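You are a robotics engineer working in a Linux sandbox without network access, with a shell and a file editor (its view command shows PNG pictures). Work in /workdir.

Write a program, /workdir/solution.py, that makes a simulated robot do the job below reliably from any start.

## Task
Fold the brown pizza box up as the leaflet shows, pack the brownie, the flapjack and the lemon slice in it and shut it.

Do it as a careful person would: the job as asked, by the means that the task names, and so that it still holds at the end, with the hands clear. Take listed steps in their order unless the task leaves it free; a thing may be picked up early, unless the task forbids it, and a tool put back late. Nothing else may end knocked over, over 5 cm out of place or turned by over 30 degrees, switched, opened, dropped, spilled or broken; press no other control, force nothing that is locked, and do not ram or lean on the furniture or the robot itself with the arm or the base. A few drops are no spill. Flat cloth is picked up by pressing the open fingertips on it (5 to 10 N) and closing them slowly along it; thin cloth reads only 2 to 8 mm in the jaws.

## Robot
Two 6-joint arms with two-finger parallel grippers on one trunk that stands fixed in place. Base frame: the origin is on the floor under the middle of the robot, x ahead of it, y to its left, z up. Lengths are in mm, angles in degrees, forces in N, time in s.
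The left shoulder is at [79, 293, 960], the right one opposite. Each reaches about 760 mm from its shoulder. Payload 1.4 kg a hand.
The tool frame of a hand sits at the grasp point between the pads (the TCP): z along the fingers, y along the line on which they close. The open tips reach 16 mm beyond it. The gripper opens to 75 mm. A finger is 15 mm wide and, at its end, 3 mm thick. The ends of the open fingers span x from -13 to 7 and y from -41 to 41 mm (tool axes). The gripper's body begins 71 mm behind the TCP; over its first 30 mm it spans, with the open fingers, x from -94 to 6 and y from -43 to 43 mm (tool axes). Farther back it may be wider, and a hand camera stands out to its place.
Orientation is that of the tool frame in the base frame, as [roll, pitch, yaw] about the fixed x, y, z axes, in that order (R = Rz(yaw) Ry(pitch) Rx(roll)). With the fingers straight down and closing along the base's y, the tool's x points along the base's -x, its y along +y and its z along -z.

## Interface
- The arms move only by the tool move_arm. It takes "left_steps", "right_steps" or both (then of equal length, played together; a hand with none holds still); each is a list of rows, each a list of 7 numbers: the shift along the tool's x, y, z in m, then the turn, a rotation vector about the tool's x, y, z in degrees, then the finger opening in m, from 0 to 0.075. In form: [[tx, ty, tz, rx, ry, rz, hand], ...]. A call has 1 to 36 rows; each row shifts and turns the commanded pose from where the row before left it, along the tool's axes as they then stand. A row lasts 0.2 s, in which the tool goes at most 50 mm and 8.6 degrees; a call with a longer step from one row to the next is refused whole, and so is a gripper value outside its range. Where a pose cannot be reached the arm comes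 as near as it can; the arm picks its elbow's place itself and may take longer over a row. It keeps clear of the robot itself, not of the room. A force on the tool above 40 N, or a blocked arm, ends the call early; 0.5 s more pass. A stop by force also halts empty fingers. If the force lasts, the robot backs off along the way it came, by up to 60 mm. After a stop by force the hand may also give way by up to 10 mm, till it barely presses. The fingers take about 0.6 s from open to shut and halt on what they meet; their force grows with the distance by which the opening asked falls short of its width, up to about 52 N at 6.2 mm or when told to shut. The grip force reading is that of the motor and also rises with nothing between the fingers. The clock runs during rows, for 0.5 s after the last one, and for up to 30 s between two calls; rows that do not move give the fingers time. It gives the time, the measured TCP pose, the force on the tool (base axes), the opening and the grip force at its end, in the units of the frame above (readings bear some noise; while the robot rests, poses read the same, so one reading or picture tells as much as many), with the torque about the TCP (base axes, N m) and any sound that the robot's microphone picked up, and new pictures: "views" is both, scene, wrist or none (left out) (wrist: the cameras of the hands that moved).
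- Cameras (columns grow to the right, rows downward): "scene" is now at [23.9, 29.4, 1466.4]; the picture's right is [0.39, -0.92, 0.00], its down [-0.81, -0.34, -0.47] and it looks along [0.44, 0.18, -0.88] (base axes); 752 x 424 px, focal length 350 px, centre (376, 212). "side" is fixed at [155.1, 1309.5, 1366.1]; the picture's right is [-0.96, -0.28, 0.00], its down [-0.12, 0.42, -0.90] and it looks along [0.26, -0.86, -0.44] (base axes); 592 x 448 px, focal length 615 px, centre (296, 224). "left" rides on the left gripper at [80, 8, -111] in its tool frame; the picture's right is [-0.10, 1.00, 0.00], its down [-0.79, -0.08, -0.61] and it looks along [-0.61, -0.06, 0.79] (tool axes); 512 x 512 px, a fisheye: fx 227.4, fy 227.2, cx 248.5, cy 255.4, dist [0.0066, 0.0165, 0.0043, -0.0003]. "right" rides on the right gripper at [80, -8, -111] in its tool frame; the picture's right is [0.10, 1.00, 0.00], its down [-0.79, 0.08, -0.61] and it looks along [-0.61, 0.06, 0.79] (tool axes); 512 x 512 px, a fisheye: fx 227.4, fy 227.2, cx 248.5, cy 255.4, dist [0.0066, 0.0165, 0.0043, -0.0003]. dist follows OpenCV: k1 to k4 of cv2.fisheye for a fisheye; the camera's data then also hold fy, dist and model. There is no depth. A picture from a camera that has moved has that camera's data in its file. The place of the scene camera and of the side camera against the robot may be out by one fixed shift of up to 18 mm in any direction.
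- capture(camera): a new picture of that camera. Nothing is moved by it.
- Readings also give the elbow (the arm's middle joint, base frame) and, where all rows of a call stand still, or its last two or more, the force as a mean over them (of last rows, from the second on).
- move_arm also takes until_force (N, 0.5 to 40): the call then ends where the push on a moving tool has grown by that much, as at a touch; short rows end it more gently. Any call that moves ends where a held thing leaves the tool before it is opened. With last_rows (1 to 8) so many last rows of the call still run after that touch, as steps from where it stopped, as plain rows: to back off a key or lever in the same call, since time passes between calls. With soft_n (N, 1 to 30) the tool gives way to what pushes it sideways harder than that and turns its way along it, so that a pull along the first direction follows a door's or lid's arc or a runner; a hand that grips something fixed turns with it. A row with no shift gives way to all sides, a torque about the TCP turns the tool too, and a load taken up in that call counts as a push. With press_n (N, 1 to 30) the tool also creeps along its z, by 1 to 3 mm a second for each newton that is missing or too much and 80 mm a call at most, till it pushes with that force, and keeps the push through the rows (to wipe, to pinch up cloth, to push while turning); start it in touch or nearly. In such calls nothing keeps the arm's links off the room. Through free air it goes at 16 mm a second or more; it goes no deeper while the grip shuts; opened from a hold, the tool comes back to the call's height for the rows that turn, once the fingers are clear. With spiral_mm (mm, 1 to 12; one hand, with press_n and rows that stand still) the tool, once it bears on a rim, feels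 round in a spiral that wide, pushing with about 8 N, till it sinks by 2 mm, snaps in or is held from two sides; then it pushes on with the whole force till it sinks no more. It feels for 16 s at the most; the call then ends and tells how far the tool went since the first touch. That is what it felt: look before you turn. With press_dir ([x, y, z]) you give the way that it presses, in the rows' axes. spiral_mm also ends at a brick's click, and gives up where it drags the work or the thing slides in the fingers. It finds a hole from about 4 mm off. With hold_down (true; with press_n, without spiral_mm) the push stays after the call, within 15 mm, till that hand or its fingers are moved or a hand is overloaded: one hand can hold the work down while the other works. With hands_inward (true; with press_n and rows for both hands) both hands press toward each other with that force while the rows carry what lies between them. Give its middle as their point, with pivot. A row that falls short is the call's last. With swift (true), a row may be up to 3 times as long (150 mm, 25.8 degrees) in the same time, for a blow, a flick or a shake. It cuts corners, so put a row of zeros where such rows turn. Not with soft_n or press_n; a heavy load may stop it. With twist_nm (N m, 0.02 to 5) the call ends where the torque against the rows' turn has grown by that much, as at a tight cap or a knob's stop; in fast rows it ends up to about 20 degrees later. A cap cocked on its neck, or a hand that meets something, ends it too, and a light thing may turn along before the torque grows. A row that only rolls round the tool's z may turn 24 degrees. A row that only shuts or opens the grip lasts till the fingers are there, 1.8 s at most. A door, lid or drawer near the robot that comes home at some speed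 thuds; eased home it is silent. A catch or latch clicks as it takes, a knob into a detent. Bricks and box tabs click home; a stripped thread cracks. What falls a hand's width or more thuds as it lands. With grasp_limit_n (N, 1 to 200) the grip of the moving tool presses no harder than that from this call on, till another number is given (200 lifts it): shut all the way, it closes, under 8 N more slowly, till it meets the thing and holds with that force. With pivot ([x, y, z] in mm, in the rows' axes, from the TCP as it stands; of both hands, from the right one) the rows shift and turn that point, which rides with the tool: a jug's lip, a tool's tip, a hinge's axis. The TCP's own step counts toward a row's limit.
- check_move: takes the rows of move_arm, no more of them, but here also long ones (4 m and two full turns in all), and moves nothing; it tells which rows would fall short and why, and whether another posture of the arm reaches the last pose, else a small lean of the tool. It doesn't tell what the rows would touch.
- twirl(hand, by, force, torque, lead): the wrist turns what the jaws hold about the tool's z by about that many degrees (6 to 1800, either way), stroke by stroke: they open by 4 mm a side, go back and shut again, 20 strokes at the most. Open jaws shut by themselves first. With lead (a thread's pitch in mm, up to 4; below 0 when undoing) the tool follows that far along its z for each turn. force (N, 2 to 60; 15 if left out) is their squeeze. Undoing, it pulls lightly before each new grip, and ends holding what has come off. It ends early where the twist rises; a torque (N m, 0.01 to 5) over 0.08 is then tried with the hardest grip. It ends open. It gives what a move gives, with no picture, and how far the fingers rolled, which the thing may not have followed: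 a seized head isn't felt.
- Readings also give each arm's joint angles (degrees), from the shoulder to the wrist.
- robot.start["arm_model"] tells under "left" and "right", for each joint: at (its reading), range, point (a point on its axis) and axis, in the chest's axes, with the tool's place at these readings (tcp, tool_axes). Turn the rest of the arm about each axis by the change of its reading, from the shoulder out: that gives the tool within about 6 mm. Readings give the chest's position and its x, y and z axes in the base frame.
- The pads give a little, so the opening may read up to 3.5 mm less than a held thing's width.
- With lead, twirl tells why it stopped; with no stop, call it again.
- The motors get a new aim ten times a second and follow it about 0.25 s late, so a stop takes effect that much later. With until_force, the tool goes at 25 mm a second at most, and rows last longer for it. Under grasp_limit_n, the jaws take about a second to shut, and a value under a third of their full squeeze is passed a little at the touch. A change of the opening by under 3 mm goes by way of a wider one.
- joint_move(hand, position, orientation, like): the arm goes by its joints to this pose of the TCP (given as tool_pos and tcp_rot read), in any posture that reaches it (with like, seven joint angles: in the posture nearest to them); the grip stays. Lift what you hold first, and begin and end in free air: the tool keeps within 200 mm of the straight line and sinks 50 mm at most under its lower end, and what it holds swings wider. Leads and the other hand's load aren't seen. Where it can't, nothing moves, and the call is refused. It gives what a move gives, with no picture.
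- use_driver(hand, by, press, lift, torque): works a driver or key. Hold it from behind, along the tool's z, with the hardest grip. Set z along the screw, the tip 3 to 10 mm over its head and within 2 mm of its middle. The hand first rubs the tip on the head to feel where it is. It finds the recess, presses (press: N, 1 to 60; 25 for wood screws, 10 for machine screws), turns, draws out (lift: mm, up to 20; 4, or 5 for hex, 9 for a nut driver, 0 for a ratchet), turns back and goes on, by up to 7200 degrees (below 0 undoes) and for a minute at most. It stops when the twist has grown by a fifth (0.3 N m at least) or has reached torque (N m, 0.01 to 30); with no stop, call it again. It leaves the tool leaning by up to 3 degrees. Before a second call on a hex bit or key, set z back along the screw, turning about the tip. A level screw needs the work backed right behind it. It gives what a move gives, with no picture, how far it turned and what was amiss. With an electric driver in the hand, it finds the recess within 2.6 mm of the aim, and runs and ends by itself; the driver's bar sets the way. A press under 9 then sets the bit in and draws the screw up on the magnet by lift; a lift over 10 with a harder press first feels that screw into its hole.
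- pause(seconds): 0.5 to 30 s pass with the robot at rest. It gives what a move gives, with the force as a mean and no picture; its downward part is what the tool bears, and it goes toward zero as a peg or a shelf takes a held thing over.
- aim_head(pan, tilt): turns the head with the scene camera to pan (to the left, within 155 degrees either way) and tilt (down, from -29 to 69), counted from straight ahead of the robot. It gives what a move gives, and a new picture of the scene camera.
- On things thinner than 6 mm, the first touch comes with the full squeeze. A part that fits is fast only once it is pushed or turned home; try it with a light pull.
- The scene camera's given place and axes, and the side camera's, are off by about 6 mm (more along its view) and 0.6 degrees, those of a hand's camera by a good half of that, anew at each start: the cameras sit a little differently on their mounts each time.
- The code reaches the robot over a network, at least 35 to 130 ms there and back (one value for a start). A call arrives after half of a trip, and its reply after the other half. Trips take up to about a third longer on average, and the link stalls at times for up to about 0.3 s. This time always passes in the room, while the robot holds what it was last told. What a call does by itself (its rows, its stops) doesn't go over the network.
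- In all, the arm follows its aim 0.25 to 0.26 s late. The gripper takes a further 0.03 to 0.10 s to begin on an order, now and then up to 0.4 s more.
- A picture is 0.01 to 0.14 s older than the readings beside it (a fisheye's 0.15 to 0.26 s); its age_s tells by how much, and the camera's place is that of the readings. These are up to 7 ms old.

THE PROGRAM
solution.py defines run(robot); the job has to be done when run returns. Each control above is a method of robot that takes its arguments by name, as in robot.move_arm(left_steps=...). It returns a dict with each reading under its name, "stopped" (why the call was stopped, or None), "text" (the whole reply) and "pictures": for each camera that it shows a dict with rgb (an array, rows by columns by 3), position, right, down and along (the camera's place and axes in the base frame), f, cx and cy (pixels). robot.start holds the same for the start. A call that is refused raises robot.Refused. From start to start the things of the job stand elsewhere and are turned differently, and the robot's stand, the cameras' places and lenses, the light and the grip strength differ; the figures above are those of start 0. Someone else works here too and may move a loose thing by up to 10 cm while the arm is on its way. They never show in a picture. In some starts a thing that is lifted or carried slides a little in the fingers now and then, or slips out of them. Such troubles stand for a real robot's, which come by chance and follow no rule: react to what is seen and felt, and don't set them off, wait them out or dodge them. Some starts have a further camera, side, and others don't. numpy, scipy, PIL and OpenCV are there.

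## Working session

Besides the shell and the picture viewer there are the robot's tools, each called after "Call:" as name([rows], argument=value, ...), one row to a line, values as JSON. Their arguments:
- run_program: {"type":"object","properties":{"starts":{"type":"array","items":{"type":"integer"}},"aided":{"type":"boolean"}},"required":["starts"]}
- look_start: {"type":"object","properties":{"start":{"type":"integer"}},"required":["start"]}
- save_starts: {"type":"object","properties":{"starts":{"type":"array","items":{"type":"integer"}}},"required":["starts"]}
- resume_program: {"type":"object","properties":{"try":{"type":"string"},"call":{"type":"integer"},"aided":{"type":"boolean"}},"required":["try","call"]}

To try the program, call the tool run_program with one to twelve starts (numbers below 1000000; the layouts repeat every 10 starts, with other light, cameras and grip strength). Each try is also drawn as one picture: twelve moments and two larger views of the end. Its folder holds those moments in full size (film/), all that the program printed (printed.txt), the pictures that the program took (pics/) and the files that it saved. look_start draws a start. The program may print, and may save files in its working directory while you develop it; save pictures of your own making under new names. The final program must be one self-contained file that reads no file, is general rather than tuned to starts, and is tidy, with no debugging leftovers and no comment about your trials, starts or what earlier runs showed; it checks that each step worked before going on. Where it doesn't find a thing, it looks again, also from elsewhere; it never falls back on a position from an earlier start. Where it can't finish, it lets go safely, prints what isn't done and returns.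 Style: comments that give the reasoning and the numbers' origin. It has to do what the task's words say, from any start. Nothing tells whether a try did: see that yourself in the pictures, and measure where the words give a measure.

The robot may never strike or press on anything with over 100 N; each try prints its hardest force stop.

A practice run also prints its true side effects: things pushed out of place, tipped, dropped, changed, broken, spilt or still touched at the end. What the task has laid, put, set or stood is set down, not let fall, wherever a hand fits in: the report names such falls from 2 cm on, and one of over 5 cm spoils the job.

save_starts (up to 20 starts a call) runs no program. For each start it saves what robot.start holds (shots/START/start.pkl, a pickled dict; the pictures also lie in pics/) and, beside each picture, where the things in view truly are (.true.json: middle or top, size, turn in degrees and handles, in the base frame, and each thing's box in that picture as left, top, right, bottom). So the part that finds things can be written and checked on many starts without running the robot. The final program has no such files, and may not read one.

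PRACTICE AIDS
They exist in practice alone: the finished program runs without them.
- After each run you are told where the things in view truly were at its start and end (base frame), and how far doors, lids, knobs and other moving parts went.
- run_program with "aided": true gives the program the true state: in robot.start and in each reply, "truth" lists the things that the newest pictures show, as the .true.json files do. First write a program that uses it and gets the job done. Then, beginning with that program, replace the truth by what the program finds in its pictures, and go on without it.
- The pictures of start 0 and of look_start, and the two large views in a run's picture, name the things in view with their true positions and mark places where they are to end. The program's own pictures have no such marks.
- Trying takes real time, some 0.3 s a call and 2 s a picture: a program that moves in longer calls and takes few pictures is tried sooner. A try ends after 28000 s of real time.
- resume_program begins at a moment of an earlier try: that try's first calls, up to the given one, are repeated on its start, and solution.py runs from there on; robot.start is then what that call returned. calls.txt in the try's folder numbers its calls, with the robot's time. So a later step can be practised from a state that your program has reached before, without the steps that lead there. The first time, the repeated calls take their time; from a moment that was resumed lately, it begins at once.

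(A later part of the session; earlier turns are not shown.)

View /workdir/tmp/a.png

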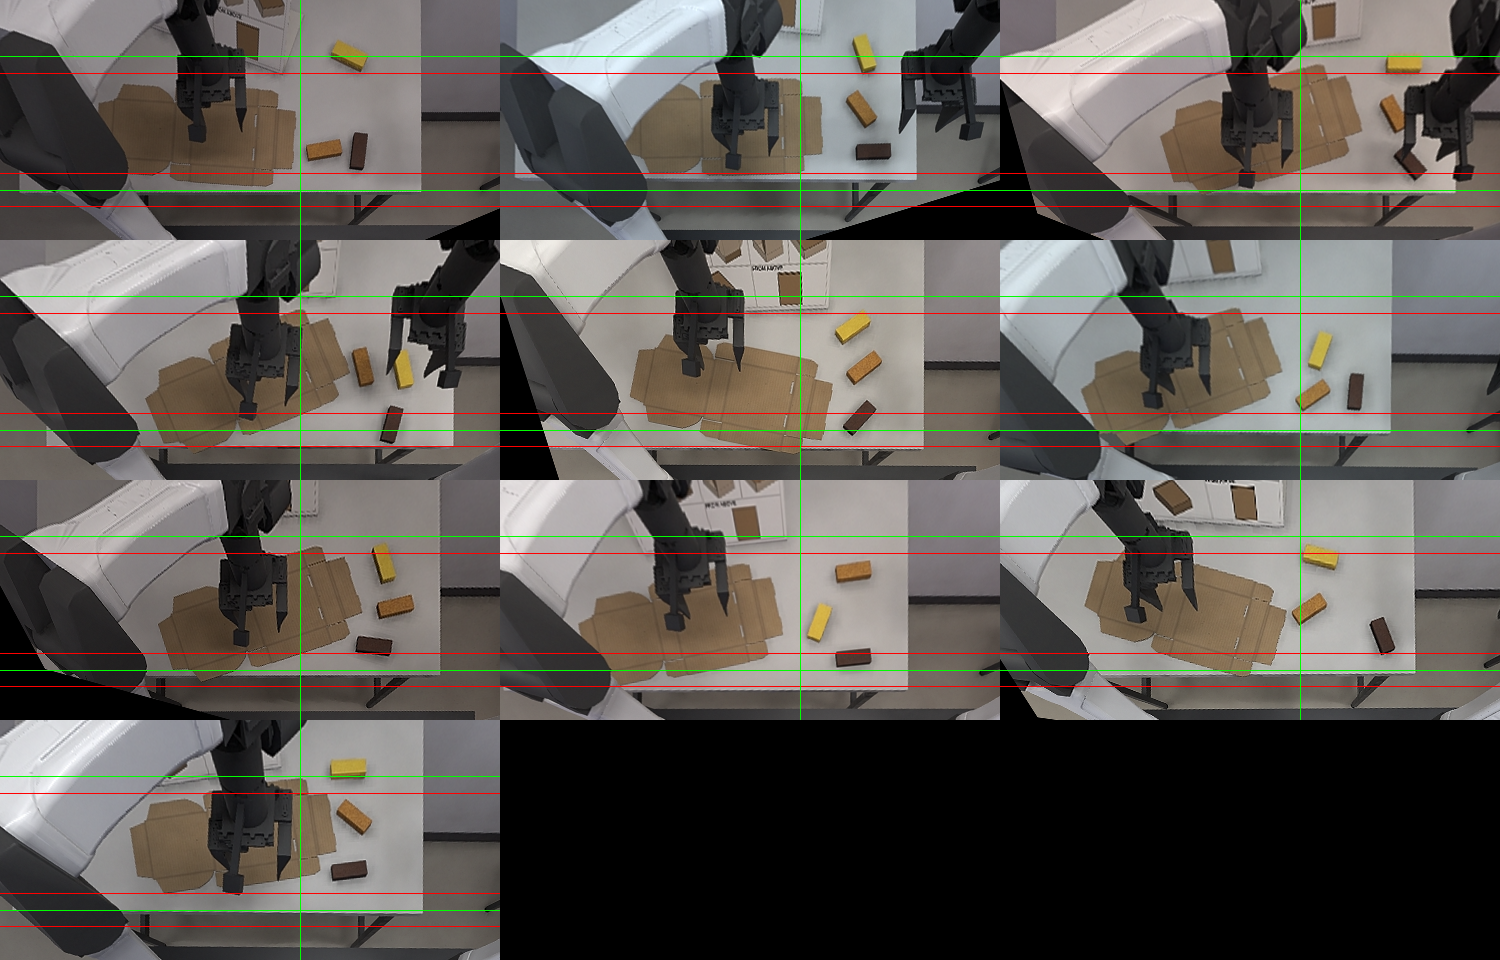

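```bash
cd /workdir; ls; ls dev runs; wc -l dev/*.py; cat mk; cat dev/a_core.py
```

```text
__pycache__
dev
mk
pics
runs
shots
solution.py
start0
tmp
dev:
a_core.py
b_box.py
base0.py
c_see.py
d_job0.py
e.py
geo.py
kin.py
kin0.py
o1.py
o2.py
o3.py
o4.py
t1.py
t2.py
t3.py
util.py
vw
z_dev.py

runs:
002_start0
003_start0
004_start3
004_start4
005_start4
006_start4
007_start4
  270 dev/a_core.py
   90 dev/b_box.py
   19 dev/base0.py
  140 dev/c_see.py
   76 dev/d_job0.py
   28 dev/e.py
   27 dev/geo.py
   54 dev/kin.py
   15 dev/kin0.py
   22 dev/o1.py
   66 dev/o2.py
   32 dev/o3.py
   14 dev/o4.py
   14 dev/t1.py
   25 dev/t2.py
   28 dev/t3.py
   34 dev/util.py
   58 dev/z_dev.py
 1012 total
#!/usr/bin/env python3
# mk [-r RUN MARK] files... : joins dev files into solution.py
import sys,pickle,base64,py_compile,glob
a=sys.argv[1:]; res=None
if a[0]=='-r':
    f=glob.glob(f'/workdir/runs/{a[1]}*/mark_{a[2]}.pkl')[0]; b=open(f,'rb').read(); res=base64.b64encode(b).decode(); print('resume',f.split('/')[3],'call',pickle.loads(b)[0]); a=a[3:]
s=''.join(open('/workdir/dev/'+f).read() for f in ['a_core.py','b_box.py','c_see.py','d_job0.py']+a[:-1]+['z_dev.py']+a[-1:])
s+='\nRESUME = %r\n'%res
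open('/workdir/solution.py','w').write(s); py_compile.compile('/workdir/solution.py',doraise=True)
import cv2
import numpy as np
from scipy.ndimage import gaussian_filter, map_coordinates
from scipy.optimize import least_squares
from scipy.spatial.transform import Rotation

HANDS = ('left', 'right')
SIDE = {'left': 1.0, 'right': -1.0}
UP = np.array([0.0, 0.0, 1.0])
TABLE = 740.0


class Failed(Exception):
    """A step did not work and cannot be put right."""


# ---------------------------------------------------------------- geometry

def vec(*a):
    return np.array(a, float)


def unit(v):
    v = np.asarray(v, float)
    return v / np.linalg.norm(v)


def turn(v):
    """Rotation matrix of a rotation vector in degrees."""
    return cv2.Rodrigues(np.radians(np.asarray(v, float)))[0]


def turn_of(R):
    return np.degrees(Rotation.from_matrix(R).as_rotvec())


def cosd(a):
    return np.cos(np.radians(a))


def sind(a):
    return np.sin(np.radians(a))


def frame(z, x):
    """Tool axes with the fingers along z and the camera as near to x as can be."""
    z = unit(z)
    x = unit(np.asarray(x, float) - z * np.dot(x, z))
    return np.c_[x, np.cross(z, x), z]


# The arm's links, from arm_model with all joints turned back to zero.
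RANGE = np.array([[-148, 173], [-88, 118], [2, 175], [-88, 88], [2, 178], [-118, 118]], float)
UPPER, FORE, KINK = 264.0, np.hypot(60, 245), np.degrees(np.arctan2(60, 245))


def links(hand, q):
    """Points on the six joint axes, the axes, and the TCP's pose, for a faultless arm."""
    s = SIDE[hand]
    steps = [(60, 300 * s, 960), (20, 0, 0), (0, 0, 264), (-60, 0, 245), (0, 0, 74), (0, 0, 0)]
    axes = [(0, 0, -s), (0, 1, 0), (0, 1, 0), (0, 1, 0), (-s, 0, 0), (0, 1, 0)]
    p, R, P, A = np.zeros(3), np.eye(3), [], []
    for step, axis, angle in zip(steps, axes, q):
        p = p + R @ step
        P.append(p)
        A.append(R @ axis)
        R = R @ turn(np.multiply(axis, angle))
    return (np.array(P), np.array(A), p + R @ (44, -166.3 * s, 0),
            R @ np.array([[1, 0, 0], [0, 0, -s], [0, s, 0]]))


def joints_for(hand, p, R):
    """Elbow-up joint angles for a TCP pose, and the room left to the nearest limit (degrees or mm)."""
    s, x, z = SIDE[hand], R[:, 0], R[:, 2]
    w = p - 166.3 * z - 44 * x - (60, 300 * s, 960)
    swing = np.arctan2(w[1], w[0])
    out = vec(np.cos(swing), np.sin(swing), 0)
    pitch = np.arctan2(z @ out, z[2]) % (2 * np.pi)
    r, h = w @ out - 20 - 74 * np.sin(pitch), w[2] - 74 * np.cos(pitch)
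    bend = np.arccos(np.clip((r * r + h * h - UPPER ** 2 - FORE ** 2) / (2 * UPPER * FORE), -1, 1))
    lean = np.arctan2(r, h) - np.arctan2(FORE * np.sin(bend), UPPER + FORE * np.cos(bend))
    x0 = np.cos(pitch) * out - np.sin(pitch) * UP
    q = np.degrees([-s * swing, lean, bend, pitch - lean - bend,
                    np.arccos(np.clip(s * (z[0] * out[1] - z[1] * out[0]), -1, 1)),
                    -s * np.arctan2(np.cross(x0, x) @ z, x0 @ x)]) + vec(0, 0, KINK, -KINK, 0, 0)
    return q, min((q - RANGE[:, 0]).min(), (RANGE[:, 1] - q).min(), UPPER + FORE - np.hypot(r, h))


# ---------------------------------------------------------------- the arms

TIP = vec(0, 0, 16)                                   # middle of the fingers' ends, from the TCP
PLAY = vec(0.17, 0.0, 0.0, 0.13, 0.22, 0.26)          # half the gears' backlash, degrees
STIFF = np.radians(vec(80, 80, 80, 10, 10, 10))       # joint stiffness, N m a degree
BASE_MIDDLE = vec(400, 0, 800)


class Arm:
    """One arm: how it differs from a faultless one, its friction, and what it was last told.

    All poses outside this class are true poses of the fingers' ends ("the tip")."""

    def __init__(self, hand, reading):
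        self.hand = hand
        self.fault = np.zeros(18)      # joint zeros (6), shift and turn of the base (6) and of the camera (6)
        self.fingers = np.zeros(3)     # where the camera sees the tip, against where it should be
        self.drag = np.array([[0.4, 1.2, 1.1, 0.8, 0.7, 0.6]] * 2)   # lag by friction, going down and going up
        self.way = np.zeros(6)         # the way that each joint last went
        self.gap = 75.0
        self.read(reading)
        self.told = self.q.copy()
        self.aim = self.pose()
        self.aim_q = self.q.copy()
        self.push = np.zeros(3)

    def read(self, reading):
        """The pose reads finer than the joint angles, so the joints are taken from it."""
        R = Rotation.from_euler('xyz', reading[self.hand + '_tcp_rot'], degrees=True).as_matrix()
        self.q = joints_for(self.hand, vec(*reading[self.hand + '_tool_pos']), R)[0]
        self.force = vec(*reading.get(self.hand + '_mean force', reading[self.hand + '_contact_force']))
        self.opening = reading[self.hand + '_finger_gap']

    def mount(self, q, way, fault):
        """True pose of the tool frame that the camera's data refer to."""
        _, _, p, R = links(self.hand, q + fault[:6] - PLAY * way)
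        B = turn(fault[9:12])
        p, R = B @ (p - BASE_MIDDLE) + BASE_MIDDLE + fault[6:9], B @ R
        return p + R @ fault[12:15], R @ turn(fault[15:18])

    def pose(self, q=None):
        p, R = self.mount(self.q if q is None else q, self.way, self.fault)
        return p + R @ (TIP + self.fingers), R

    def solve(self, p, R):
        """Joint readings (backlash aside) that bring the tip to a pose, and the room left."""
        f = self.fault
        Rf = R @ turn(f[15:18]).T
        pf = p - R @ (TIP + self.fingers) - Rf @ f[12:15]
        B = turn(f[9:12])
        q, room = joints_for(self.hand, B.T @ (pf - f[6:9] - BASE_MIDDLE) + BASE_MIDDLE, B.T @ Rf)
        q = q - f[:6]
        return q, min(room, (q - RANGE[:, 0]).min(), (RANGE[:, 1] - q).min())

    def order(self, p, R, push):
        """The joint order that brings the tip to a pose: past it by each joint's friction,
        and by the give of the soft joints under the force that the tip is to exert."""
        q, room = self.solve(p, R)
        if room < 0:
            raise Failed('the %s hand cannot reach %s' % (self.hand, np.round(p)))
        step = q - self.aim_q
        self.way = np.clip(self.way + step / 0.12, -1, 1)
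        self.aim, self.aim_q, self.push = (p, R), q, push
        P, A, tcp, axes = links(self.hand, q)
        give = np.cross(A, (tcp + axes @ TIP - P) / 1000) @ push / STIFF
        return q + self.way * (PLAY + np.where(self.way > 0, self.drag[1], self.drag[0])) + give

    def rows_to(self, q, gap):
        """Rows from the last order to a new one; one row, unless that would be too long."""
        _, _, p0, R0 = links(self.hand, self.told)
        _, _, p1, R1 = links(self.hand, q)
        spin = turn_of(R0.T @ R1)
        self.told, self.gap = q, gap
        return R0.T @ (p1 - p0), spin, gap


def cut_rows(shift, spin, gap, n):
    return [[*(turn(spin * i / n).T @ shift / n / 1000), *(spin / n), gap / 1000] for i in range(n)]


class Way:
    """A pose on a hand's way. speed is in mm a row; push is the force that the tip is to exert.
    The tip goes there in a straight line or, if `free`, by turning each joint evenly."""

    def __init__(self, p, R, gap=None, speed=35.0, push=(0, 0, 0), free=False):
        self.p, self.R, self.gap, self.speed, self.push, self.free = vec(*p), R, gap, speed, vec(*push), free


class Body:
    """Moves the hands along ways given in true coordinates."""

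    def __init__(self, robot):
        self.robot = robot
        self.last = robot.start
        self.arms = {h: Arm(h, robot.start) for h in HANDS}
        self.heard = ''

    def call(self, name, **args):
        reply = getattr(self.robot, name)(**args)
        if 'left_tool_pos' in reply:
            self.last = reply
            for arm in self.arms.values():
                arm.read(reply)
        self.heard += ' '.join(line for line in reply['text'].split('\n') if 'sound' in line or 'hear' in line)
        return reply

    def orders(self, hand, ways):
        arm, out = self.arms[hand], []
        gap = arm.gap
        for w in ways:
            (p0, R0), push0, gap0 = arm.aim, arm.push, gap
            gap = gap if w.gap is None else w.gap
            spin = turn_of(R0.T @ w.R)
            n = int(np.ceil(max(np.linalg.norm(w.p - p0) / w.speed, np.linalg.norm(spin) / min(7.0, 2.5 + w.speed / 4),
                                np.linalg.norm(w.push - push0) / 3.0, abs(gap - gap0) / 25.0, 1)))
            q0, q1 = arm.aim_q, arm.solve(w.p, w.R)[0]
            for t in np.arange(1, n + 1) / n:
                p, R = p0 + (w.p - p0) * t, R0 @ turn(spin * t)
                if w.free and t < 1:
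                    p, R = arm.pose(q0 + (q1 - q0) * t + PLAY * arm.way)
                out.append((arm.order(p, R, push0 + (w.push - push0) * t), gap0 + (gap - gap0) * t))
        return out

    def play(self, orders, rest=1):
        """Sends joint orders as rows, both hands in step."""
        rows = {h: [] for h in orders}
        for i in range(max(len(o) for o in orders.values()) + rest):
            legs = {h: self.arms[h].rows_to(*o[min(i, len(o) - 1)]) for h, o in orders.items()}
            n = max(int(max(np.linalg.norm(s) / 49.0, np.linalg.norm(r) / 8.4)) + 1 for s, r, _ in legs.values())
            for h in orders:
                rows[h] += cut_rows(*legs[h], n)
        total = len(next(iter(rows.values())))
        size = int(np.ceil(total / np.ceil(total / 36)))
        for i in range(0, total, size):
            reply = self.call('move_arm', **{h + '_steps': r[i:i + size] for h, r in rows.items()})
            if reply['stopped'] or 'out of reach' in reply['text']:
                for h in orders:
                    arm = self.arms[h]
                    arm.told, arm.aim, arm.aim_q, arm.push = arm.q.copy(), arm.pose(), arm.q.copy(), np.zeros(3)
                raise Failed('a move was cut short: %s' % (reply['stopped'] or [
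                    line for line in reply['text'].split('\n') if 'out of reach' in line]))

    def move(self, rest=1, **ways):
        self.play({h: self.orders(h, w if isinstance(w, list) else [w]) for h, w in ways.items()}, rest)

    def miss(self, hand):
        arm = self.arms[hand]
        return arm.pose()[0] - arm.aim[0]

    def settle(self, *hands, within=1.0):
        """In free air: nudges each joint that has stuck short of its aim, or slid past it."""
        for _ in range(3):
            orders = {}
            for h in hands:
                arm = self.arms[h]
                if np.linalg.norm(self.miss(h)) < within:
                    continue
                left = arm.aim_q + PLAY * arm.way - arm.q
                q = arm.told.copy()
                for j in np.nonzero(abs(left) > 0.06)[0]:
                    s = np.sign(left[j])
                    if (arm.told[j] - arm.q[j]) * s > 0.6 * arm.drag[int(s > 0), j]:
                        q[j] += left[j]
                    else:
                        q[j] = arm.aim_q[j] + s * (PLAY[j] + 0.9 * arm.drag[int(s > 0), j])
                    arm.way[j] = s
                orders[h] = [(q, arm.gap)]
            if not orders:
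                return
            before = {h: self.arms[h].q.copy() for h in orders}
            self.play(orders, rest=0)
            for h in orders:
                self.learn_drag(h, before[h], 0.08)

    def learn_drag(self, hand, before, least):
        """A joint that has just crept toward its order lags it by exactly its friction."""
        arm = self.arms[hand]
        for j in range(6):
            s = np.sign(arm.q[j] - before[j])
            lag = (arm.told[j] - arm.q[j]) * s
            if abs(arm.q[j] - before[j]) > least and s == arm.way[j] and 0 < lag < 2.5:
                arm.drag[int(s > 0), j] += 0.35 * (lag - arm.drag[int(s > 0), j])
```

```bash
cd /workdir/dev; cat b_box.py c_see.py
```

```text
# ---------------------------------------------------------------- the box

CARD = 2.9
BASE_W, BASE_L, WALL = 91.6, 96.6, 53.0


def whole(half):
    return half + [(-x, y) for x, y in half[::-1]]


def make_panels():
    """The flat blank in its own frame: x across, y from the front wall to the lid, z up from
    the card's middle. Each panel: its parent, a point on its crease, the crease's axis (a
    positive turn folds it up), and its outline, anticlockwise."""
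    P = {'base': (None, (0, 0), (0, 0), whole([(91.6, -96.6), (91.6, 96.6)])),
         'front': ('base', (0, -96.6), (-1, 0), whole([(91.6, -149.6), (91.6, -96.6)])),
         'top': ('front', (0, -149.6), (-1, 0), whole([(88.5, -156.5), (88.5, -149.6)])),
         'inner': ('top', (0, -156.5), (-1, 0), whole([(34, -207.6), (34, -210.7), (68, -210.7), (68, -207.6),
                                                      (86.7, -207.6), (88.5, -156.5)])),
         'back': ('base', (0, 96.6), (1, 0), whole([(90.3, 96.6), (90.3, 149.5)])),
         'lid': ('back', (0, 149.5), (1, 0), whole([(87, 149.5), (87, 333)])),
         'flap': ('lid', (0, 333), (1, 0), whole([(82.4, 333), (70.8, 378.8)]))}
    for name, s in (('+', 1), ('-', -1)):
        def own(points):
            return [(s * x, y) for x, y in points][::s]
        P['side' + name] = ('base', (91.6 * s, 0), (0, -s), own([(91.6, -93.1), (144.8, -93.1), (144.8, 93.1), (91.6, 93.1)]))
        P['front ear' + name] = ('side' + name, (0, -93.1), (-1, 0),
                                 own([(93.5, -153.2), (133.2, -153.2), (142.9, -133.7), (142.9, -93.1), (93.5, -93.1)]))
        P['back ear' + name] = ('side' + name, (0, 93.1), (1, 0),
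                                own([(93.5, 93.1), (142.9, 93.1), (142.9, 133.7), (133.2, 153.4), (93.5, 153.4)]))
        P['wing' + name] = ('lid', (87 * s, 0), (0, -s), own([(87, 156), (99, 160.5), (111, 169), (122.5, 185),
                                                              (132.5, 205), (132.5, 310), (87, 326.8)]))
    return {n: (parent, vec(*at, 0), vec(*axis, 0), np.c_[np.array(line, float), np.zeros(len(line))])
            for n, (parent, at, axis, line) in P.items()}


PANELS = make_panels()
CREASES = [n for n in PANELS if n != 'base']


def panel_poses(angles):
    """Each panel's turn and shift from the flat blank, in the box's frame."""
    out = {'base': (np.eye(3), np.zeros(3))}
    for name in CREASES:
        parent, at, axis, _ = PANELS[name]
        R, t = out[parent]
        Q = turn(axis * angles[name])
        out[name] = (R @ Q, R @ (at - Q @ at) + t)
    return out


class Box:
    """Where the box lies on the table and how far each crease is folded."""

    def __init__(self, x, y, yaw):
        self.place = vec(x, y, yaw)
        self.angles = dict.fromkeys(CREASES, 0.0)

    @property
    def R(self):
        return turn(UP * self.place[2])

    def at(self, *p):
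        """A point of the box's frame in the room."""
        return vec(*self.place[:2], TABLE + CARD / 2) + self.R @ vec(*p)

    def local(self, p):
        return (p - self.at(0, 0, 0)) @ self.R


def edge_samples(step=6.0):
    """Points along the panels' free edges: panel, place and outward direction in the flat blank."""
    names, points, normals = [], [], []
    for name, (parent, _, _, line) in PANELS.items():
        joined = [n for n in PANELS if PANELS[n][0] == name] + ([name] if parent else [])
        for a, b in zip(line, np.roll(line, -1, 0)):
            length = np.linalg.norm(b - a)
            if length < 12 or any(np.linalg.norm(np.cross(np.array([a, b]) - PANELS[n][1], PANELS[n][2])) < 0.1
                                  for n in joined):
                continue
            for t in np.linspace(3.5, length - 3.5, max(2, int(length / step))):
                names.append(name)
                points.append(a + (b - a) * t / length)
                normals.append(np.cross(b - a, UP) / length)
    return np.array(names), np.array(points), np.array(normals)


EDGE_PANEL, EDGE_AT, EDGE_OUT = edge_samples()


# ---------------------------------------------------------------- seeing

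class View:
    """A picture with its camera's place p and axes R (columns: right, down, along)."""

    def __init__(self, picture):
        self.lens = {k: v for k, v in picture.items() if k in ('f', 'fy', 'cx', 'cy', 'dist')}
        self.lens['cx'] -= 0.5       # the arrays count from a pixel's middle, the lens from its corner
        self.lens['cy'] -= 0.9
        self.p = vec(*picture['position'])
        self.R = Rotation.from_matrix(np.c_[picture['right'], picture['down'], picture['along']]).as_matrix()
        self.rgb = gaussian_filter(np.asarray(picture['rgb'], np.float32), (0.6, 0.6, 0))
        # The log of red over blue: a colour cast shifts it by the same amount everywhere.
        self.warmth = np.log((self.rgb[..., 0] + 4) / (self.rgb[..., 2] + 4))

    def pixels(self, P, change=None):
        p, R = (self.p, self.R) if change is None else (self.p + change[:3], turn(change[3:]) @ self.R)
        x, y, z = np.moveaxis((P - p) @ R, -1, 0)
        L = self.lens
        if 'dist' in L:
            r = np.hypot(x, y) + 1e-9
            t = np.arctan2(r, z)
            s = t * np.polyval([*L['dist'][::-1], 1], t * t) / r
        else:
            s = 1 / np.maximum(z, 1e-3)
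        return np.stack([L['cx'] + L['f'] * x * s, L['cy'] + L.get('fy', L['f']) * y * s], -1)

    def ray(self, u, v):
        L = self.lens
        x, y = (u - L['cx']) / L['f'], (v - L['cy']) / L.get('fy', L['f'])
        if 'dist' not in L:
            return self.R @ unit((x, y, 1))
        t = r = np.hypot(x, y) + 1e-9
        for _ in range(12):
            t = r / np.polyval([*L['dist'][::-1], 1], t * t)
        return self.R @ vec(np.sin(t) * x / r, np.sin(t) * y / r, np.cos(t))

    def shows(self, uv):
        h, w = self.warmth.shape
        ok = (uv[..., 0] > 4) & (uv[..., 0] < w - 5) & (uv[..., 1] > 4) & (uv[..., 1] < h - 5)
        if 'dist' in self.lens:
            ok &= np.hypot(uv[..., 0] - self.lens['cx'], uv[..., 1] - self.lens['cy']) < 248
        return ok

    def shift(self, change):
        self.p, self.R = self.p + change[:3], turn(change[3:]) @ self.R


def sample(image, uv):
    return map_coordinates(image, [uv[..., 1], uv[..., 0]], order=1, mode='nearest')


def across(view, P, along, out, change=None):
    """Pixels of edge points, and the unit direction across each edge, outward, in the picture."""
    uv = view.pixels(P, change)
    t = view.pixels(P + along, change) - uv
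    m = np.c_[t[:, 1], -t[:, 0]] / (np.linalg.norm(t, axis=1)[:, None] + 1e-9)
    return uv, m * np.where(np.sum(m * (view.pixels(P + out, change) - uv), 1) < 0, -1, 1)[:, None]


def peak(score, offsets):
    """Where each row of scores is highest, between samples, and how high."""
    k, rows = score.argmax(1), np.arange(len(score))
    inner = k.clip(1, score.shape[1] - 2)
    a, b, c = score[rows, inner - 1], score[rows, inner], score[rows, inner + 1]
    return offsets[inner] + 0.25 * (a - c) / np.minimum(a - 2 * b + c, -1e-6), np.where(k == inner, b, 0)


def outline_steps(view, uv, m, reach):
    """Looks across each edge for the step from brown card to the paler, greyer table."""
    s = np.arange(-reach - 3, reach + 3.01, 0.5)
    X = uv[:, None] + s[None, :, None] * m[:, None]
    warm, blue = sample(view.warmth, X), sample(view.rgb[..., 2], X)
    score = ((blue[:, 7:-5] - blue[:, 5:-7]) * (warm[:, :-12] - warm[:, 12:] > 0.2)
             * (blue[:, 12:] > 1.25 * blue[:, :-12]))
    d, height = peak(score, s[6:-6])
    return uv + d[:, None] * m, (height > 2) & view.shows(uv)


def fit_camera(view, box, first=22):
    """Moves a camera until the flat blank's outline falls on its picture. Returns the fit's
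    information matrix, or None where the outline is not there."""
    out = EDGE_OUT @ box.R.T
    P = EDGE_AT @ box.R.T + box.at(0, 0, 0)
    P[:, 2] += np.where(np.sum((view.p - P) * out, 1) > 0, -CARD / 2, CARD / 2)   # a near edge shows its foot
    prior = vec(20, 20, 20, 6, 6, 6) / 0.3
    x = np.zeros(6)
    for reach in [r for r in (30, 22, 14, 8, 5, 3) if r <= first]:
        uv, m = across(view, P, np.cross(UP, out), out, x)
        found, ok = outline_steps(view, uv, m, reach)
        fit = least_squares(lambda x: np.r_[np.sum((view.pixels(P[ok], x) - found[ok]) * m[ok], 1), x / prior],
                            x, loss='cauchy', f_scale=max(0.5, reach / 6))
        x = fit.x
    if np.sum(abs(fit.fun[:-6]) < 0.7) < max(60, 0.65 * ok.sum()):
        return None
    view.shift(x)
    return fit.jac.T @ fit.jac


def tip_offset(view, p, R, gap):
    """How far the fingers' ends lie from where the camera's data put them (tool axes).
    Each finger's end is the topmost point of a dark shape; it is the corner at x = 7."""
    rays = []
    half = gap / 2 + 1.5
    for s in (-1, 1):
        guess = view.pixels(p + R @ vec(7, s * half, 16))
        u, v = np.meshgrid(np.arange(-14, 14, 0.25), np.arange(-14, 14, 0.25))
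        grey = sample(view.rgb[..., 0], np.stack([u + guess[0], v + guess[1]], -1))
        dark, light = np.percentile(grey, 3), np.median(grey[:40])
        shape = grey < (dark + light) / 2
        count, label = cv2.connectedComponents(shape.astype(np.uint8))
        if light < 1.7 * dark or not shape[-1].any():
            return None
        shape = label == np.bincount(label[-1][shape[-1]]).argmax()
        top = np.nonzero(shape.any(1))[0][0]
        if top < 4 or top > 96:
            return None
        rays.append(view.ray(guess[0] + u[top:top + 4][shape[top:top + 4]].mean(), guess[1] + v[top, 0]))
    far = np.linalg.lstsq(np.c_[-rays[0], rays[1]], 2 * half * R[:, 1], rcond=None)[0]
    return R.T @ (view.p + (far[0] * rays[0] + far[1] * rays[1]) / 2 - p) - vec(7, 0, 16)


# How far an arm's faults may be expected to go: joint zeros, base, camera (degrees and mm).
FAULT_SIZE = vec(1.5, 1.5, 1.5, 2.5, 2, 2.5, 6, 6, 6, 1, 1, 1, 4, 4, 4, 1, 1, 2)


def calibrate(arms, box, sightings):
    """Fits both arms' faults and the blank's place to the hand cameras' views of the blank."""
    def misfit(x):
        seen, out = Box(*x[36:]), []
        for hand, q, way, (lens_p, lens_R), (p_in_box, R_in_box), weight in sightings:
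            p, R = arms[hand].mount(q, way, x[:18] if hand == 'left' else x[18:36])
            out.append(weight @ np.r_[p + R @ lens_p - seen.at(*p_in_box), turn_of(R @ lens_R @ (seen.R @ R_in_box).T)])
        return np.r_[np.ravel(out), x[:36] / np.tile(FAULT_SIZE, 2), (x[36:] - box.place) / 30]

    fit = least_squares(misfit, np.r_[arms['left'].fault, arms['right'].fault, box.place], loss='soft_l1', f_scale=2)
    arms['left'].fault, arms['right'].fault, box.place = fit.x[:18], fit.x[18:36], fit.x[36:]
    return fit.fun[:-39].reshape(-1, 6)
```

```bash
cd /workdir/dev; cat d_job0.py z_dev.py e.py vw util.py
```

```text
# ---------------------------------------------------------------- the job

def heading(deg):
    return vec(cosd(deg), sind(deg), 0)


def hand_axes(hand, p, out=0.0, aside=0.0, roll=0.0):
    """Fingers down at p, leaning away from the shoulder by `out`, to the left by `aside`, and rolled."""
    e = unit((np.asarray(p) - (60, 300 * SIDE[hand], 0)) * (1, 1, 0))
    z = np.tan(np.radians(out)) * e + np.tan(np.radians(aside)) * np.cross(UP, e) - UP
    return frame(z, -e) @ turn(UP * roll)


class Eyes(Body):
    """Adds the cameras."""

    def hand_view(self, hand):
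        """A picture from a hand's camera, placed by what is known of the arm's faults."""
        arm = self.arms[hand]
        view = View(self.call('capture', camera=hand)['pictures'][hand])
        _, _, p, R = links(hand, arm.q)
        view.mount = R.T @ (view.p - p), R.T @ view.R
        p, R = arm.mount(arm.q, arm.way, arm.fault)
        view.p, view.R, view.tool = p + R @ view.mount[0], R @ view.mount[1], (p, R)
        return view

    def park_way(self, hand):
        p = vec(270, 430 * SIDE[hand], 960)
        return Way(p, hand_axes(hand, p, 5), speed=45, free=True)

    def survey(self):
        """Each hand looks at the flat blank from several postures; that gives the arms' faults."""
        sightings = []
        for hand in HANDS:
            arm, tips = self.arms[hand], []
            s = SIDE[hand]
            for dx, dy, z, out, aside, roll in ((-60, 60, 150, 5, 0, 0), (-20, -40, 100, 30, -20, 50),
                                               (20, 40, 90, 35, 20, 0), (-40, 100, 110, 10, 20, -50),
                                               (-80, 0, 90, -5, -15, -20), (-50, -60, 120, 25, 10, 60)):
                p = self.box.at(dx, s * dy + 30, z)
                for lean in np.arange(out, 60, 4):
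                    R = hand_axes(hand, p, lean, s * aside, s * roll)
                    if arm.solve(p, R)[1] > 12:
                        break
                    p = p - 8 * unit((p - (60, 300 * s, 0)) * (1, 1, 0))
                self.move(**{hand: Way(p, R, 75, free=True)}, rest=2)
                view = self.hand_view(hand)
                tip = tip_offset(view, *view.tool, arm.opening)
                if tip is not None:
                    tips.append(tip)
                info = fit_camera(view, self.box)
                LOG(hand, 'tip', tip, 'fit', info is not None)
                if info is None:
                    continue
                # A picture's own scatter (half a pixel), and what the arm's model cannot follow.
                spread = np.linalg.inv(info) * 0.25 + np.diag(vec(0.4, 0.4, 0.4, 0.1, 0.1, 0.1) ** 2)
                sightings.append((hand, arm.q.copy(), arm.way.copy(), view.mount,
                                  (self.box.local(view.p), self.box.R.T @ view.R),
                                  np.linalg.inv(np.linalg.cholesky(spread))))
                if len(sightings) % 6 == 1:
                    keep = self.box.place.copy()
                    calibrate(self.arms, self.box, sightings)
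                    self.refresh()
            arm.fingers = np.median(tips, 0)
            self.refresh()
            self.move(**{hand: [Way(arm.aim[0] + 50 * UP, arm.aim[1]), self.park_way(hand)]})
        r = calibrate(self.arms, self.box, sightings)
        self.refresh()
        LOG('resid', r.std(0), 'box', self.box.place, [(a.fault, a.fingers) for a in self.arms.values()])

    def refresh(self):
        """After a change in an arm's model: the same joints now mean another pose."""
        for arm in self.arms.values():
            arm.aim = arm.pose(arm.aim_q + PLAY * arm.way)


import pickle, base64, copy, traceback, time
np.set_printoptions(precision=1, suppress=True, linewidth=220)
_log = None
def LOG(*a):
    global _log
    if _log is None: _log = open('log.txt', 'w')
    print(*[round(float(x), 1) if isinstance(x, (float, np.floating)) else x for x in a], file=_log, flush=True)
TRUE_NAMES = {'left side': 'side-', 'right side': 'side+', 'left front ear': 'front ear-', 'right front ear': 'front ear+',
              'left back ear': 'back ear-', 'right back ear': 'back ear+', 'front wall': 'front', 'wall top': 'top',
              'inner wall': 'inner', 'back wall': 'back', 'lid': 'lid', 'lid flap': 'flap', 'left lid wing': 'wing-', 'right lid wing': 'wing+'}
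class Counted:
    def __init__(s, robot, n):
        s._r, s.n, s.start, s.Refused, s.truth, s.fresh, s.truths = robot, n, robot.start, robot.Refused, {}, set(), {}
        s.take(robot.start)
    def take(s, r):
        if r.get('truth'):
            s.fresh = set()
            for t in r['truth']:
                n = t['name'].replace('brown pizza box', '').strip() or 'box'
                n = TRUE_NAMES.get(n, n); s.truth[n] = t; s.fresh.add(n)
    def __getattr__(s, k):
        f = getattr(s._r, k)
        def g(**a):
            r = f(**a); s.n += 1; s.take(r)
            ex = [l for l in r['text'].split('\n') if not l.startswith(('left_', 'right_', 'time_s', 'chest', 'head', 'left joints', 'right joints'))]
            if ex and k == 'move_arm': LOG('   #', s.n, ex)
            return r
        return g
def show(j, tag='', cam=None):
    """logs the truth"""
    r = j.robot
    if cam: j.call('capture', camera=cam)
    b = r.truth.get('box')
    LOG('T', r.n, tag, b and (b['centre'], b['yaw'], b['tilt']), {n: round(t['now']) for n, t in r.truth.items() if 'now' in t and n in r.fresh and abs(t['now']) > .5})
def where(j, h, tag=''):
    a = j.arms[h]
    LOG(' ', j.robot.n, tag, h[0], 'at', j.box.local(a.pose()[0]), 'miss', j.miss(h) @ j.box.R, 'lag', a.told - a.q, 'F', a.force @ j.box.R, 'gap', a.opening)
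def mark(j, name):
    d = {k: v for k, v in j.__dict__.items() if k not in ('robot', 'last')}
    def plain(v):
        if isinstance(v, (Arm, Box)): return ('OBJ', type(v).__name__, plain(v.__dict__))
        if isinstance(v, dict): return {k: plain(x) for k, x in v.items()}
        return v
    pickle.dump((j.robot.n, plain(d), j.robot.truth), open('mark_%s.pkl' % name.replace(' ', '_'), 'wb'))
    LOG('== MARK', name, 'call', j.robot.n, 't', j.last['time_s'])
def make(cls, robot):
    if RESUME is None: return cls(Counted(robot, 0))
    n, d, truth = pickle.loads(base64.b64decode(RESUME))
    def obj(v):
        if isinstance(v, tuple) and len(v) == 3 and isinstance(v[0], str) and v[0] == 'OBJ':
            o = object.__new__(globals()[v[1]]); o.__dict__.update(obj(v[2])); return o
        if isinstance(v, dict): return {k: obj(x) for k, x in v.items()}
        return v
    j = object.__new__(cls); j.__dict__.update(obj(d)); j.robot = Counted(robot, n); j.last = robot.start
    j.robot.truth = {**truth, **j.robot.truth}
    return j
def run(robot):
    j = make(Eyes, robot); b = j.box
    j.call('aim_head', pan=12, tilt=58)
    p = b.at(-40, -50, 1.5); R = hand_axes('right', p, 30); p = p - R @ vec(7, 0, 0)
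    j.move(right=[Way(p + 60 * UP, R, 0, free=True), Way(p + 8 * UP, R, speed=12), Way(p, R, speed=3), Way(p, R, push=-12 * UP)])
    where(j, 'right')
    X = b.R[:, 0]
    R = frame(-UP + np.tan(np.radians(8)) * X, -X); c = R @ vec(7, 0, 0)
    def arc(t, r=53.2, dz=-2.5, F=3.0):
        d = X * cosd(t) + UP * sind(t)
        return Way(b.at(91.6, 40, 0) + r * d + dz * UP - c, R, speed=4, push=-F * X)
    p = b.at(153, 40, -1.5) - c
    j.move(left=[Way(p + 60 * UP, R, 0, free=True), Way(p + 8 * UP, R, speed=12)]); j.settle('left'); where(j, 'left')
    j.move(left=[Way(p, R, speed=3), Way(p, R, push=-3 * UP)]); where(j, 'left')
    w = arc(0, dz=-1.5, F=0); w.push = -2 * UP
    j.move(left=[w]); where(j, 'left')
    w = arc(0, dz=-1.5); w.push += -2 * UP
    j.move(left=[w]); where(j, 'left'); show(j, 'touch', 'left')
    for a0, a1 in ((0, 12), (12, 30), (30, 60)):
        j.move(left=[arc(t) for t in np.arange(a0 + 3, a1 + 1, 3)]); where(j, 'left'); show(j, a1, 'left')
    j.move(left=[arc(t, dz=-2.5 - (t - 60) / 3, F=1.5) for t in np.arange(65, 91, 5)]); where(j, 'left'); show(j, 90, 'left')
    j.move(left=[Way(b.at(91.6 + 60, 40, 25) - c, R, speed=8)]); show(j, 'released', 'left')
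    j.call('pause', seconds=10); show(j, 'later', 'scene')
    for t in (110, 130, 150):
        j.move(left=[Way(b.at(91.6 + 40 * cosd(a), 40, 40 * sind(a)) - c, R, speed=8) for a in range(50, t + 1, 10)]); where(j, 'left'); show(j, t, 'scene')
        j.move(left=[Way(b.at(91.6 + 40 * cosd(a), 40, 40 * sind(a)) - c, R, speed=8) for a in range(t, 30, -10)]); show(j, 'released', 'scene')
    j.call('pause', seconds=20); show(j, 'later', 'scene')
    mark(j, 'a')
#!/usr/bin/env python3
# vw RUN [-c x0,y0,x1,y1] [-k scale] [-n cols] names|all|cam : sheet of a run's pictures
import sys,glob,os,cv2,numpy as np
a=sys.argv[1:]; run=sorted(glob.glob('/workdir/runs/*'))[-1] if a[0]=='.' else sorted(glob.glob(f'/workdir/runs/{a[0]}*'))[-1]; a=a[1:]
crop=None;k=1;n=3
while a and a[0][0]=='-':
    if a[0]=='-c': crop=list(map(int,a[1].split(',')))
    if a[0]=='-k': k=float(a[1])
    if a[0]=='-n': n=int(a[1])
    a=a[2:]
fs=[]
for x in a: fs+=sorted(glob.glob(f'{run}/film/*.png')) if x=='film' else sorted(glob.glob(f'{run}/pics/{int(x):03d}_*.png')) if x.isdigit() else [f for f in sorted(glob.glob(f'{run}/pics/*{x}*.png')) if '/000_' not in f]
ims=[]
for f in fs:
    im=cv2.imread(f)
    if 'left' in f or 'right' in f: im=im[::-1,::-1]
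    if crop: im=im[crop[1]:crop[3],crop[0]:crop[2]]
    im=cv2.resize(np.ascontiguousarray(im),None,fx=k,fy=k,interpolation=cv2.INTER_CUBIC if k>1 else cv2.INTER_AREA)
    im=(255*(im/max(np.percentile(im,99),1)).clip(0,1)**.8).astype(np.uint8)
    cv2.putText(im,os.path.basename(f)[:-4],(3,14),0,.5,(0,255,255),1); ims.append(im)
H=max(i.shape[0] for i in ims);W=max(i.shape[1] for i in ims)
ims=[np.pad(i,((0,H-i.shape[0]),(0,W-i.shape[1]),(0,0))) for i in ims]; n=min(n,len(ims))
while len(ims)%n: ims.append(ims[0]*0)
cv2.imwrite('/workdir/tmp/a.png',np.vstack([np.hstack(ims[i:i+n]) for i in range(0,len(ims),n)])); print(run,[os.path.basename(f)[:-4] for f in fs])
import json, numpy as np, cv2, pickle, glob
np.set_printoptions(precision=2,suppress=True,linewidth=200)
def load(p):
    p=p[:-4] if p.endswith('.png') else p
    c=json.load(open(p+'.json')); c['rgb']=cv2.imread(p+'.png')[:,:,::-1].copy()
    for k in ('position','right','down','along'): c[k]=np.array(c[k],float)
    return c
def proj(c,P):
    P=np.asarray(P,float); d=P-c['position']
    x,y,z=d@c['right'],d@c['down'],d@c['along']
    if 'dist' in c:
        r=np.hypot(x,y)+1e-9; t=np.arctan2(r,z); k=c['dist']; t2=t*t
        s=t*(1+t2*(k[0]+t2*(k[1]+t2*(k[2]+t2*k[3]))))/r
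        return np.stack([c['cx']+c['f']*x*s,c['cy']+c['fy']*y*s],-1)
    return np.stack([c['cx']+c['f']*x/z,c['cy']+c['f']*y/z],-1)
def ray(c,u,v):
    x=(u-c['cx'])/c['f']; y=(v-c['cy'])/c.get('fy',c['f'])
    if 'dist' in c:
        rd=np.hypot(x,y)+1e-9; t=rd;k=c['dist']
        for _ in range(20): t2=t*t; t=rd/(1+t2*(k[0]+t2*(k[1]+t2*(k[2]+t2*k[3]))))
        d=np.sin(t)*(x*c['right']+y*c['down'])/rd+np.cos(t)*c['along']
    else: d=x*c['right']+y*c['down']+c['along']
    return d/np.linalg.norm(d)
def onz(c,u,v,z):
    d=ray(c,u,v); return c['position']+d*(z-c['position'][2])/d[2]
def plane(c,o,ex,ey,nx,ny):
    i,j=np.meshgrid(np.arange(nx),np.arange(ny))
    uv=proj(c,np.asarray(o)+i[...,None]*np.asarray(ex)+j[...,None]*np.asarray(ey)).astype(np.float32)
    return cv2.remap(c['rgb'],uv[...,0],uv[...,1],cv2.INTER_CUBIC)
def save(n,im): cv2.imwrite('/workdir/tmp/'+n+'.png',np.ascontiguousarray(im[:,:,::-1]))
def grid(ims,n):
    ims=list(ims)
    while len(ims)%n: ims.append(ims[0]*0)
    return np.vstack([np.hstack(ims[i:i+n]) for i in range(0,len(ims),n)])
```

```bash
cd /workdir; ls start0/pics runs/007_start4 runs/007_start4/*; cat runs/007_start4/log.txt; cat start0/pics/000_scene.true.json 2>/dev/null | head -c 6000; ls shots/4 shots/4/pics; nproc
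```

```text
runs/007_start4/calls.txt
runs/007_start4/film.png
runs/007_start4/log.txt
runs/007_start4/mark_a.pkl
runs/007_start4/printed.txt
runs/007_start4/solution.py

runs/007_start4:
calls.txt
film
film.png
log.txt
mark_a.pkl
pics
printed.txt
solution.py

runs/007_start4/film:
00_0s.png
01_14s.png
02_35s.png
03_47s.png
04_55s.png
05_67s.png
06_85s.png
07_96s.png
08_101s.png
09_107s.png
10_134s.png
11_134s.png

runs/007_start4/pics:
037_scene.json
037_scene.png
049_left.json
049_left.png
051_left.json
051_left.png
053_left.json
053_left.png
056_left.json
056_left.png
058_left.json
058_left.png
061_left.json
061_left.png
064_scene.json
064_scene.png
066_scene.json
066_scene.png
068_scene.json
068_scene.png
070_scene.json
070_scene.png
072_scene.json
072_scene.png
074_scene.json
074_scene.png
076_scene.json
076_scene.png
079_scene.json
079_scene.png

start0/pics:
000_left.json
000_left.png
000_right.json
000_right.png
000_scene.json
000_scene.png
000_side.json
000_side.png
  29  r at [-48.1 -46.7   2.5] miss [-10.6  -2.2  -2.5] lag [-0.4  5.5  2.8  4.7  0.4  0.4] F [-1.8 -1.  18.5] gap 0.0
  33  l at [157.8  39.9   5.4] miss [-2.1 -0.1 -2.1] lag [-0.3 -0.6 -0.4  0.1  0.9  0.7] F [ 9.1 -2.3  0.3] gap 0.3
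  34  l at [157.   39.9   3. ] miss [-3.  -0.1  3.5] lag [-0.3  3.3  0.8 -1.2  1.1  0.6] F [-3.3  0.7  7.6] gap 0.3
  35  l at [157.   40.3   4.9] miss [5.3 0.3 5.4] lag [0.1 0.6 0.9 0.2 1.1 0.6] F [ 8.7 -2.   3.3] gap 0.3
  36  l at [154.6  39.6   4.6] miss [ 2.9 -0.4  5.1] lag [0.2 1.3 1.2 4.5 0.7 0.6] F [ 8.2 -1.8  2.6] gap 0.3
T 37 touch ([389.0, 133.0, 741.0], -11.0, 0) {}
  38  l at [151.6  39.3   5.6] miss [ 1.  -0.7 -4. ] lag [ 0.1 -0.5  0.7  6.7  0.5  0.6] F [ 3.6  0.  -1.5] gap 0.3
T 39 12 ([388.0, 133.0, 741.0], -11.0, 0) {}
  40  l at [146.8  45.2  12.8] miss [  2.2   5.2 -12.2] lag [ 0.5 -1.6  0.9  7.1 -1.1  0.6] F [14.  -0.7 -3.1] gap 0.3
T 41 30 ([386.0, 136.0, 741.0], -9.0, 0) {'side+': 7}
  42  l at [97.6 45.6 32.1] miss [-27.5   5.6 -12.4] lag [ 0.4 -2.1  1.  -0.7 -0.8  0.5] F [ 8.7 -0.3 -1.5] gap 0.3
T 43 60 ([385.0, 137.0, 741.0], -9.0, 0) {}
  44  l at [82.7 45.6 32.2] miss [-15.8   5.6  -9.5] lag [ 0.5 -2.1  1.3 -1.1 -0.4  0.9] F [ 7.2 -0.4 -1.2] gap 0.3
T 45 90 ([385.0, 137.0, 741.0], -9.0, 0) {}
T 47 released ([385.0, 137.0, 741.0], -9.0, 0) {}
T 49 later ([385.0, 137.0, 741.0], -9.0, 0) {}
  50  l at [79.9 44.4 31.4] miss [-4.9  4.4 -7.1] lag [ 0.6 -1.5  0.3 -0.5  0.1  0.8] F [ 7.9 -0.4 -1.8] gap 0.3
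T 51 110 ([385.0, 137.0, 741.0], -9.0, 0) {}
T 53 released ([385.0, 137.0, 741.0], -9.0, 0) {}
  54  l at [67.  43.  25.4] miss [-5.8  3.  -6.2] lag [ 0.4 -1.5  0.4 -0.8  0.1  0.6] F [ 6.5 -0.2 -1.3] gap 0.3
T 55 130 ([385.0, 137.0, 741.0], -9.0, 0) {}
T 57 released ([385.0, 137.0, 741.0], -9.0, 0) {}
  58  l at [57.8 42.7 13.8] miss [-6.1  2.7 -7.2] lag [ 0.4 -1.7  0.5 -0.8  0.3  0.7] F [ 5.6 -0.8 -2.2] gap 0.3
T 59 150 ([385.0, 137.0, 741.0], -9.0, 0) {}
T 61 released ([385.0, 137.0, 741.0], -9.0, 0) {}
T 63 later ([385.0, 138.0, 741.0], -9.0, 0) {}
== MARK a call 63 t 134.1
shots/4:
pics
start.pkl

shots/4/pics:
000_left.json
000_left.png
000_left.true.json
000_right.json
000_right.png
000_right.true.json
000_scene.json
000_scene.png
000_scene.true.json
000_side.json
000_side.png
000_side.true.json
2
```

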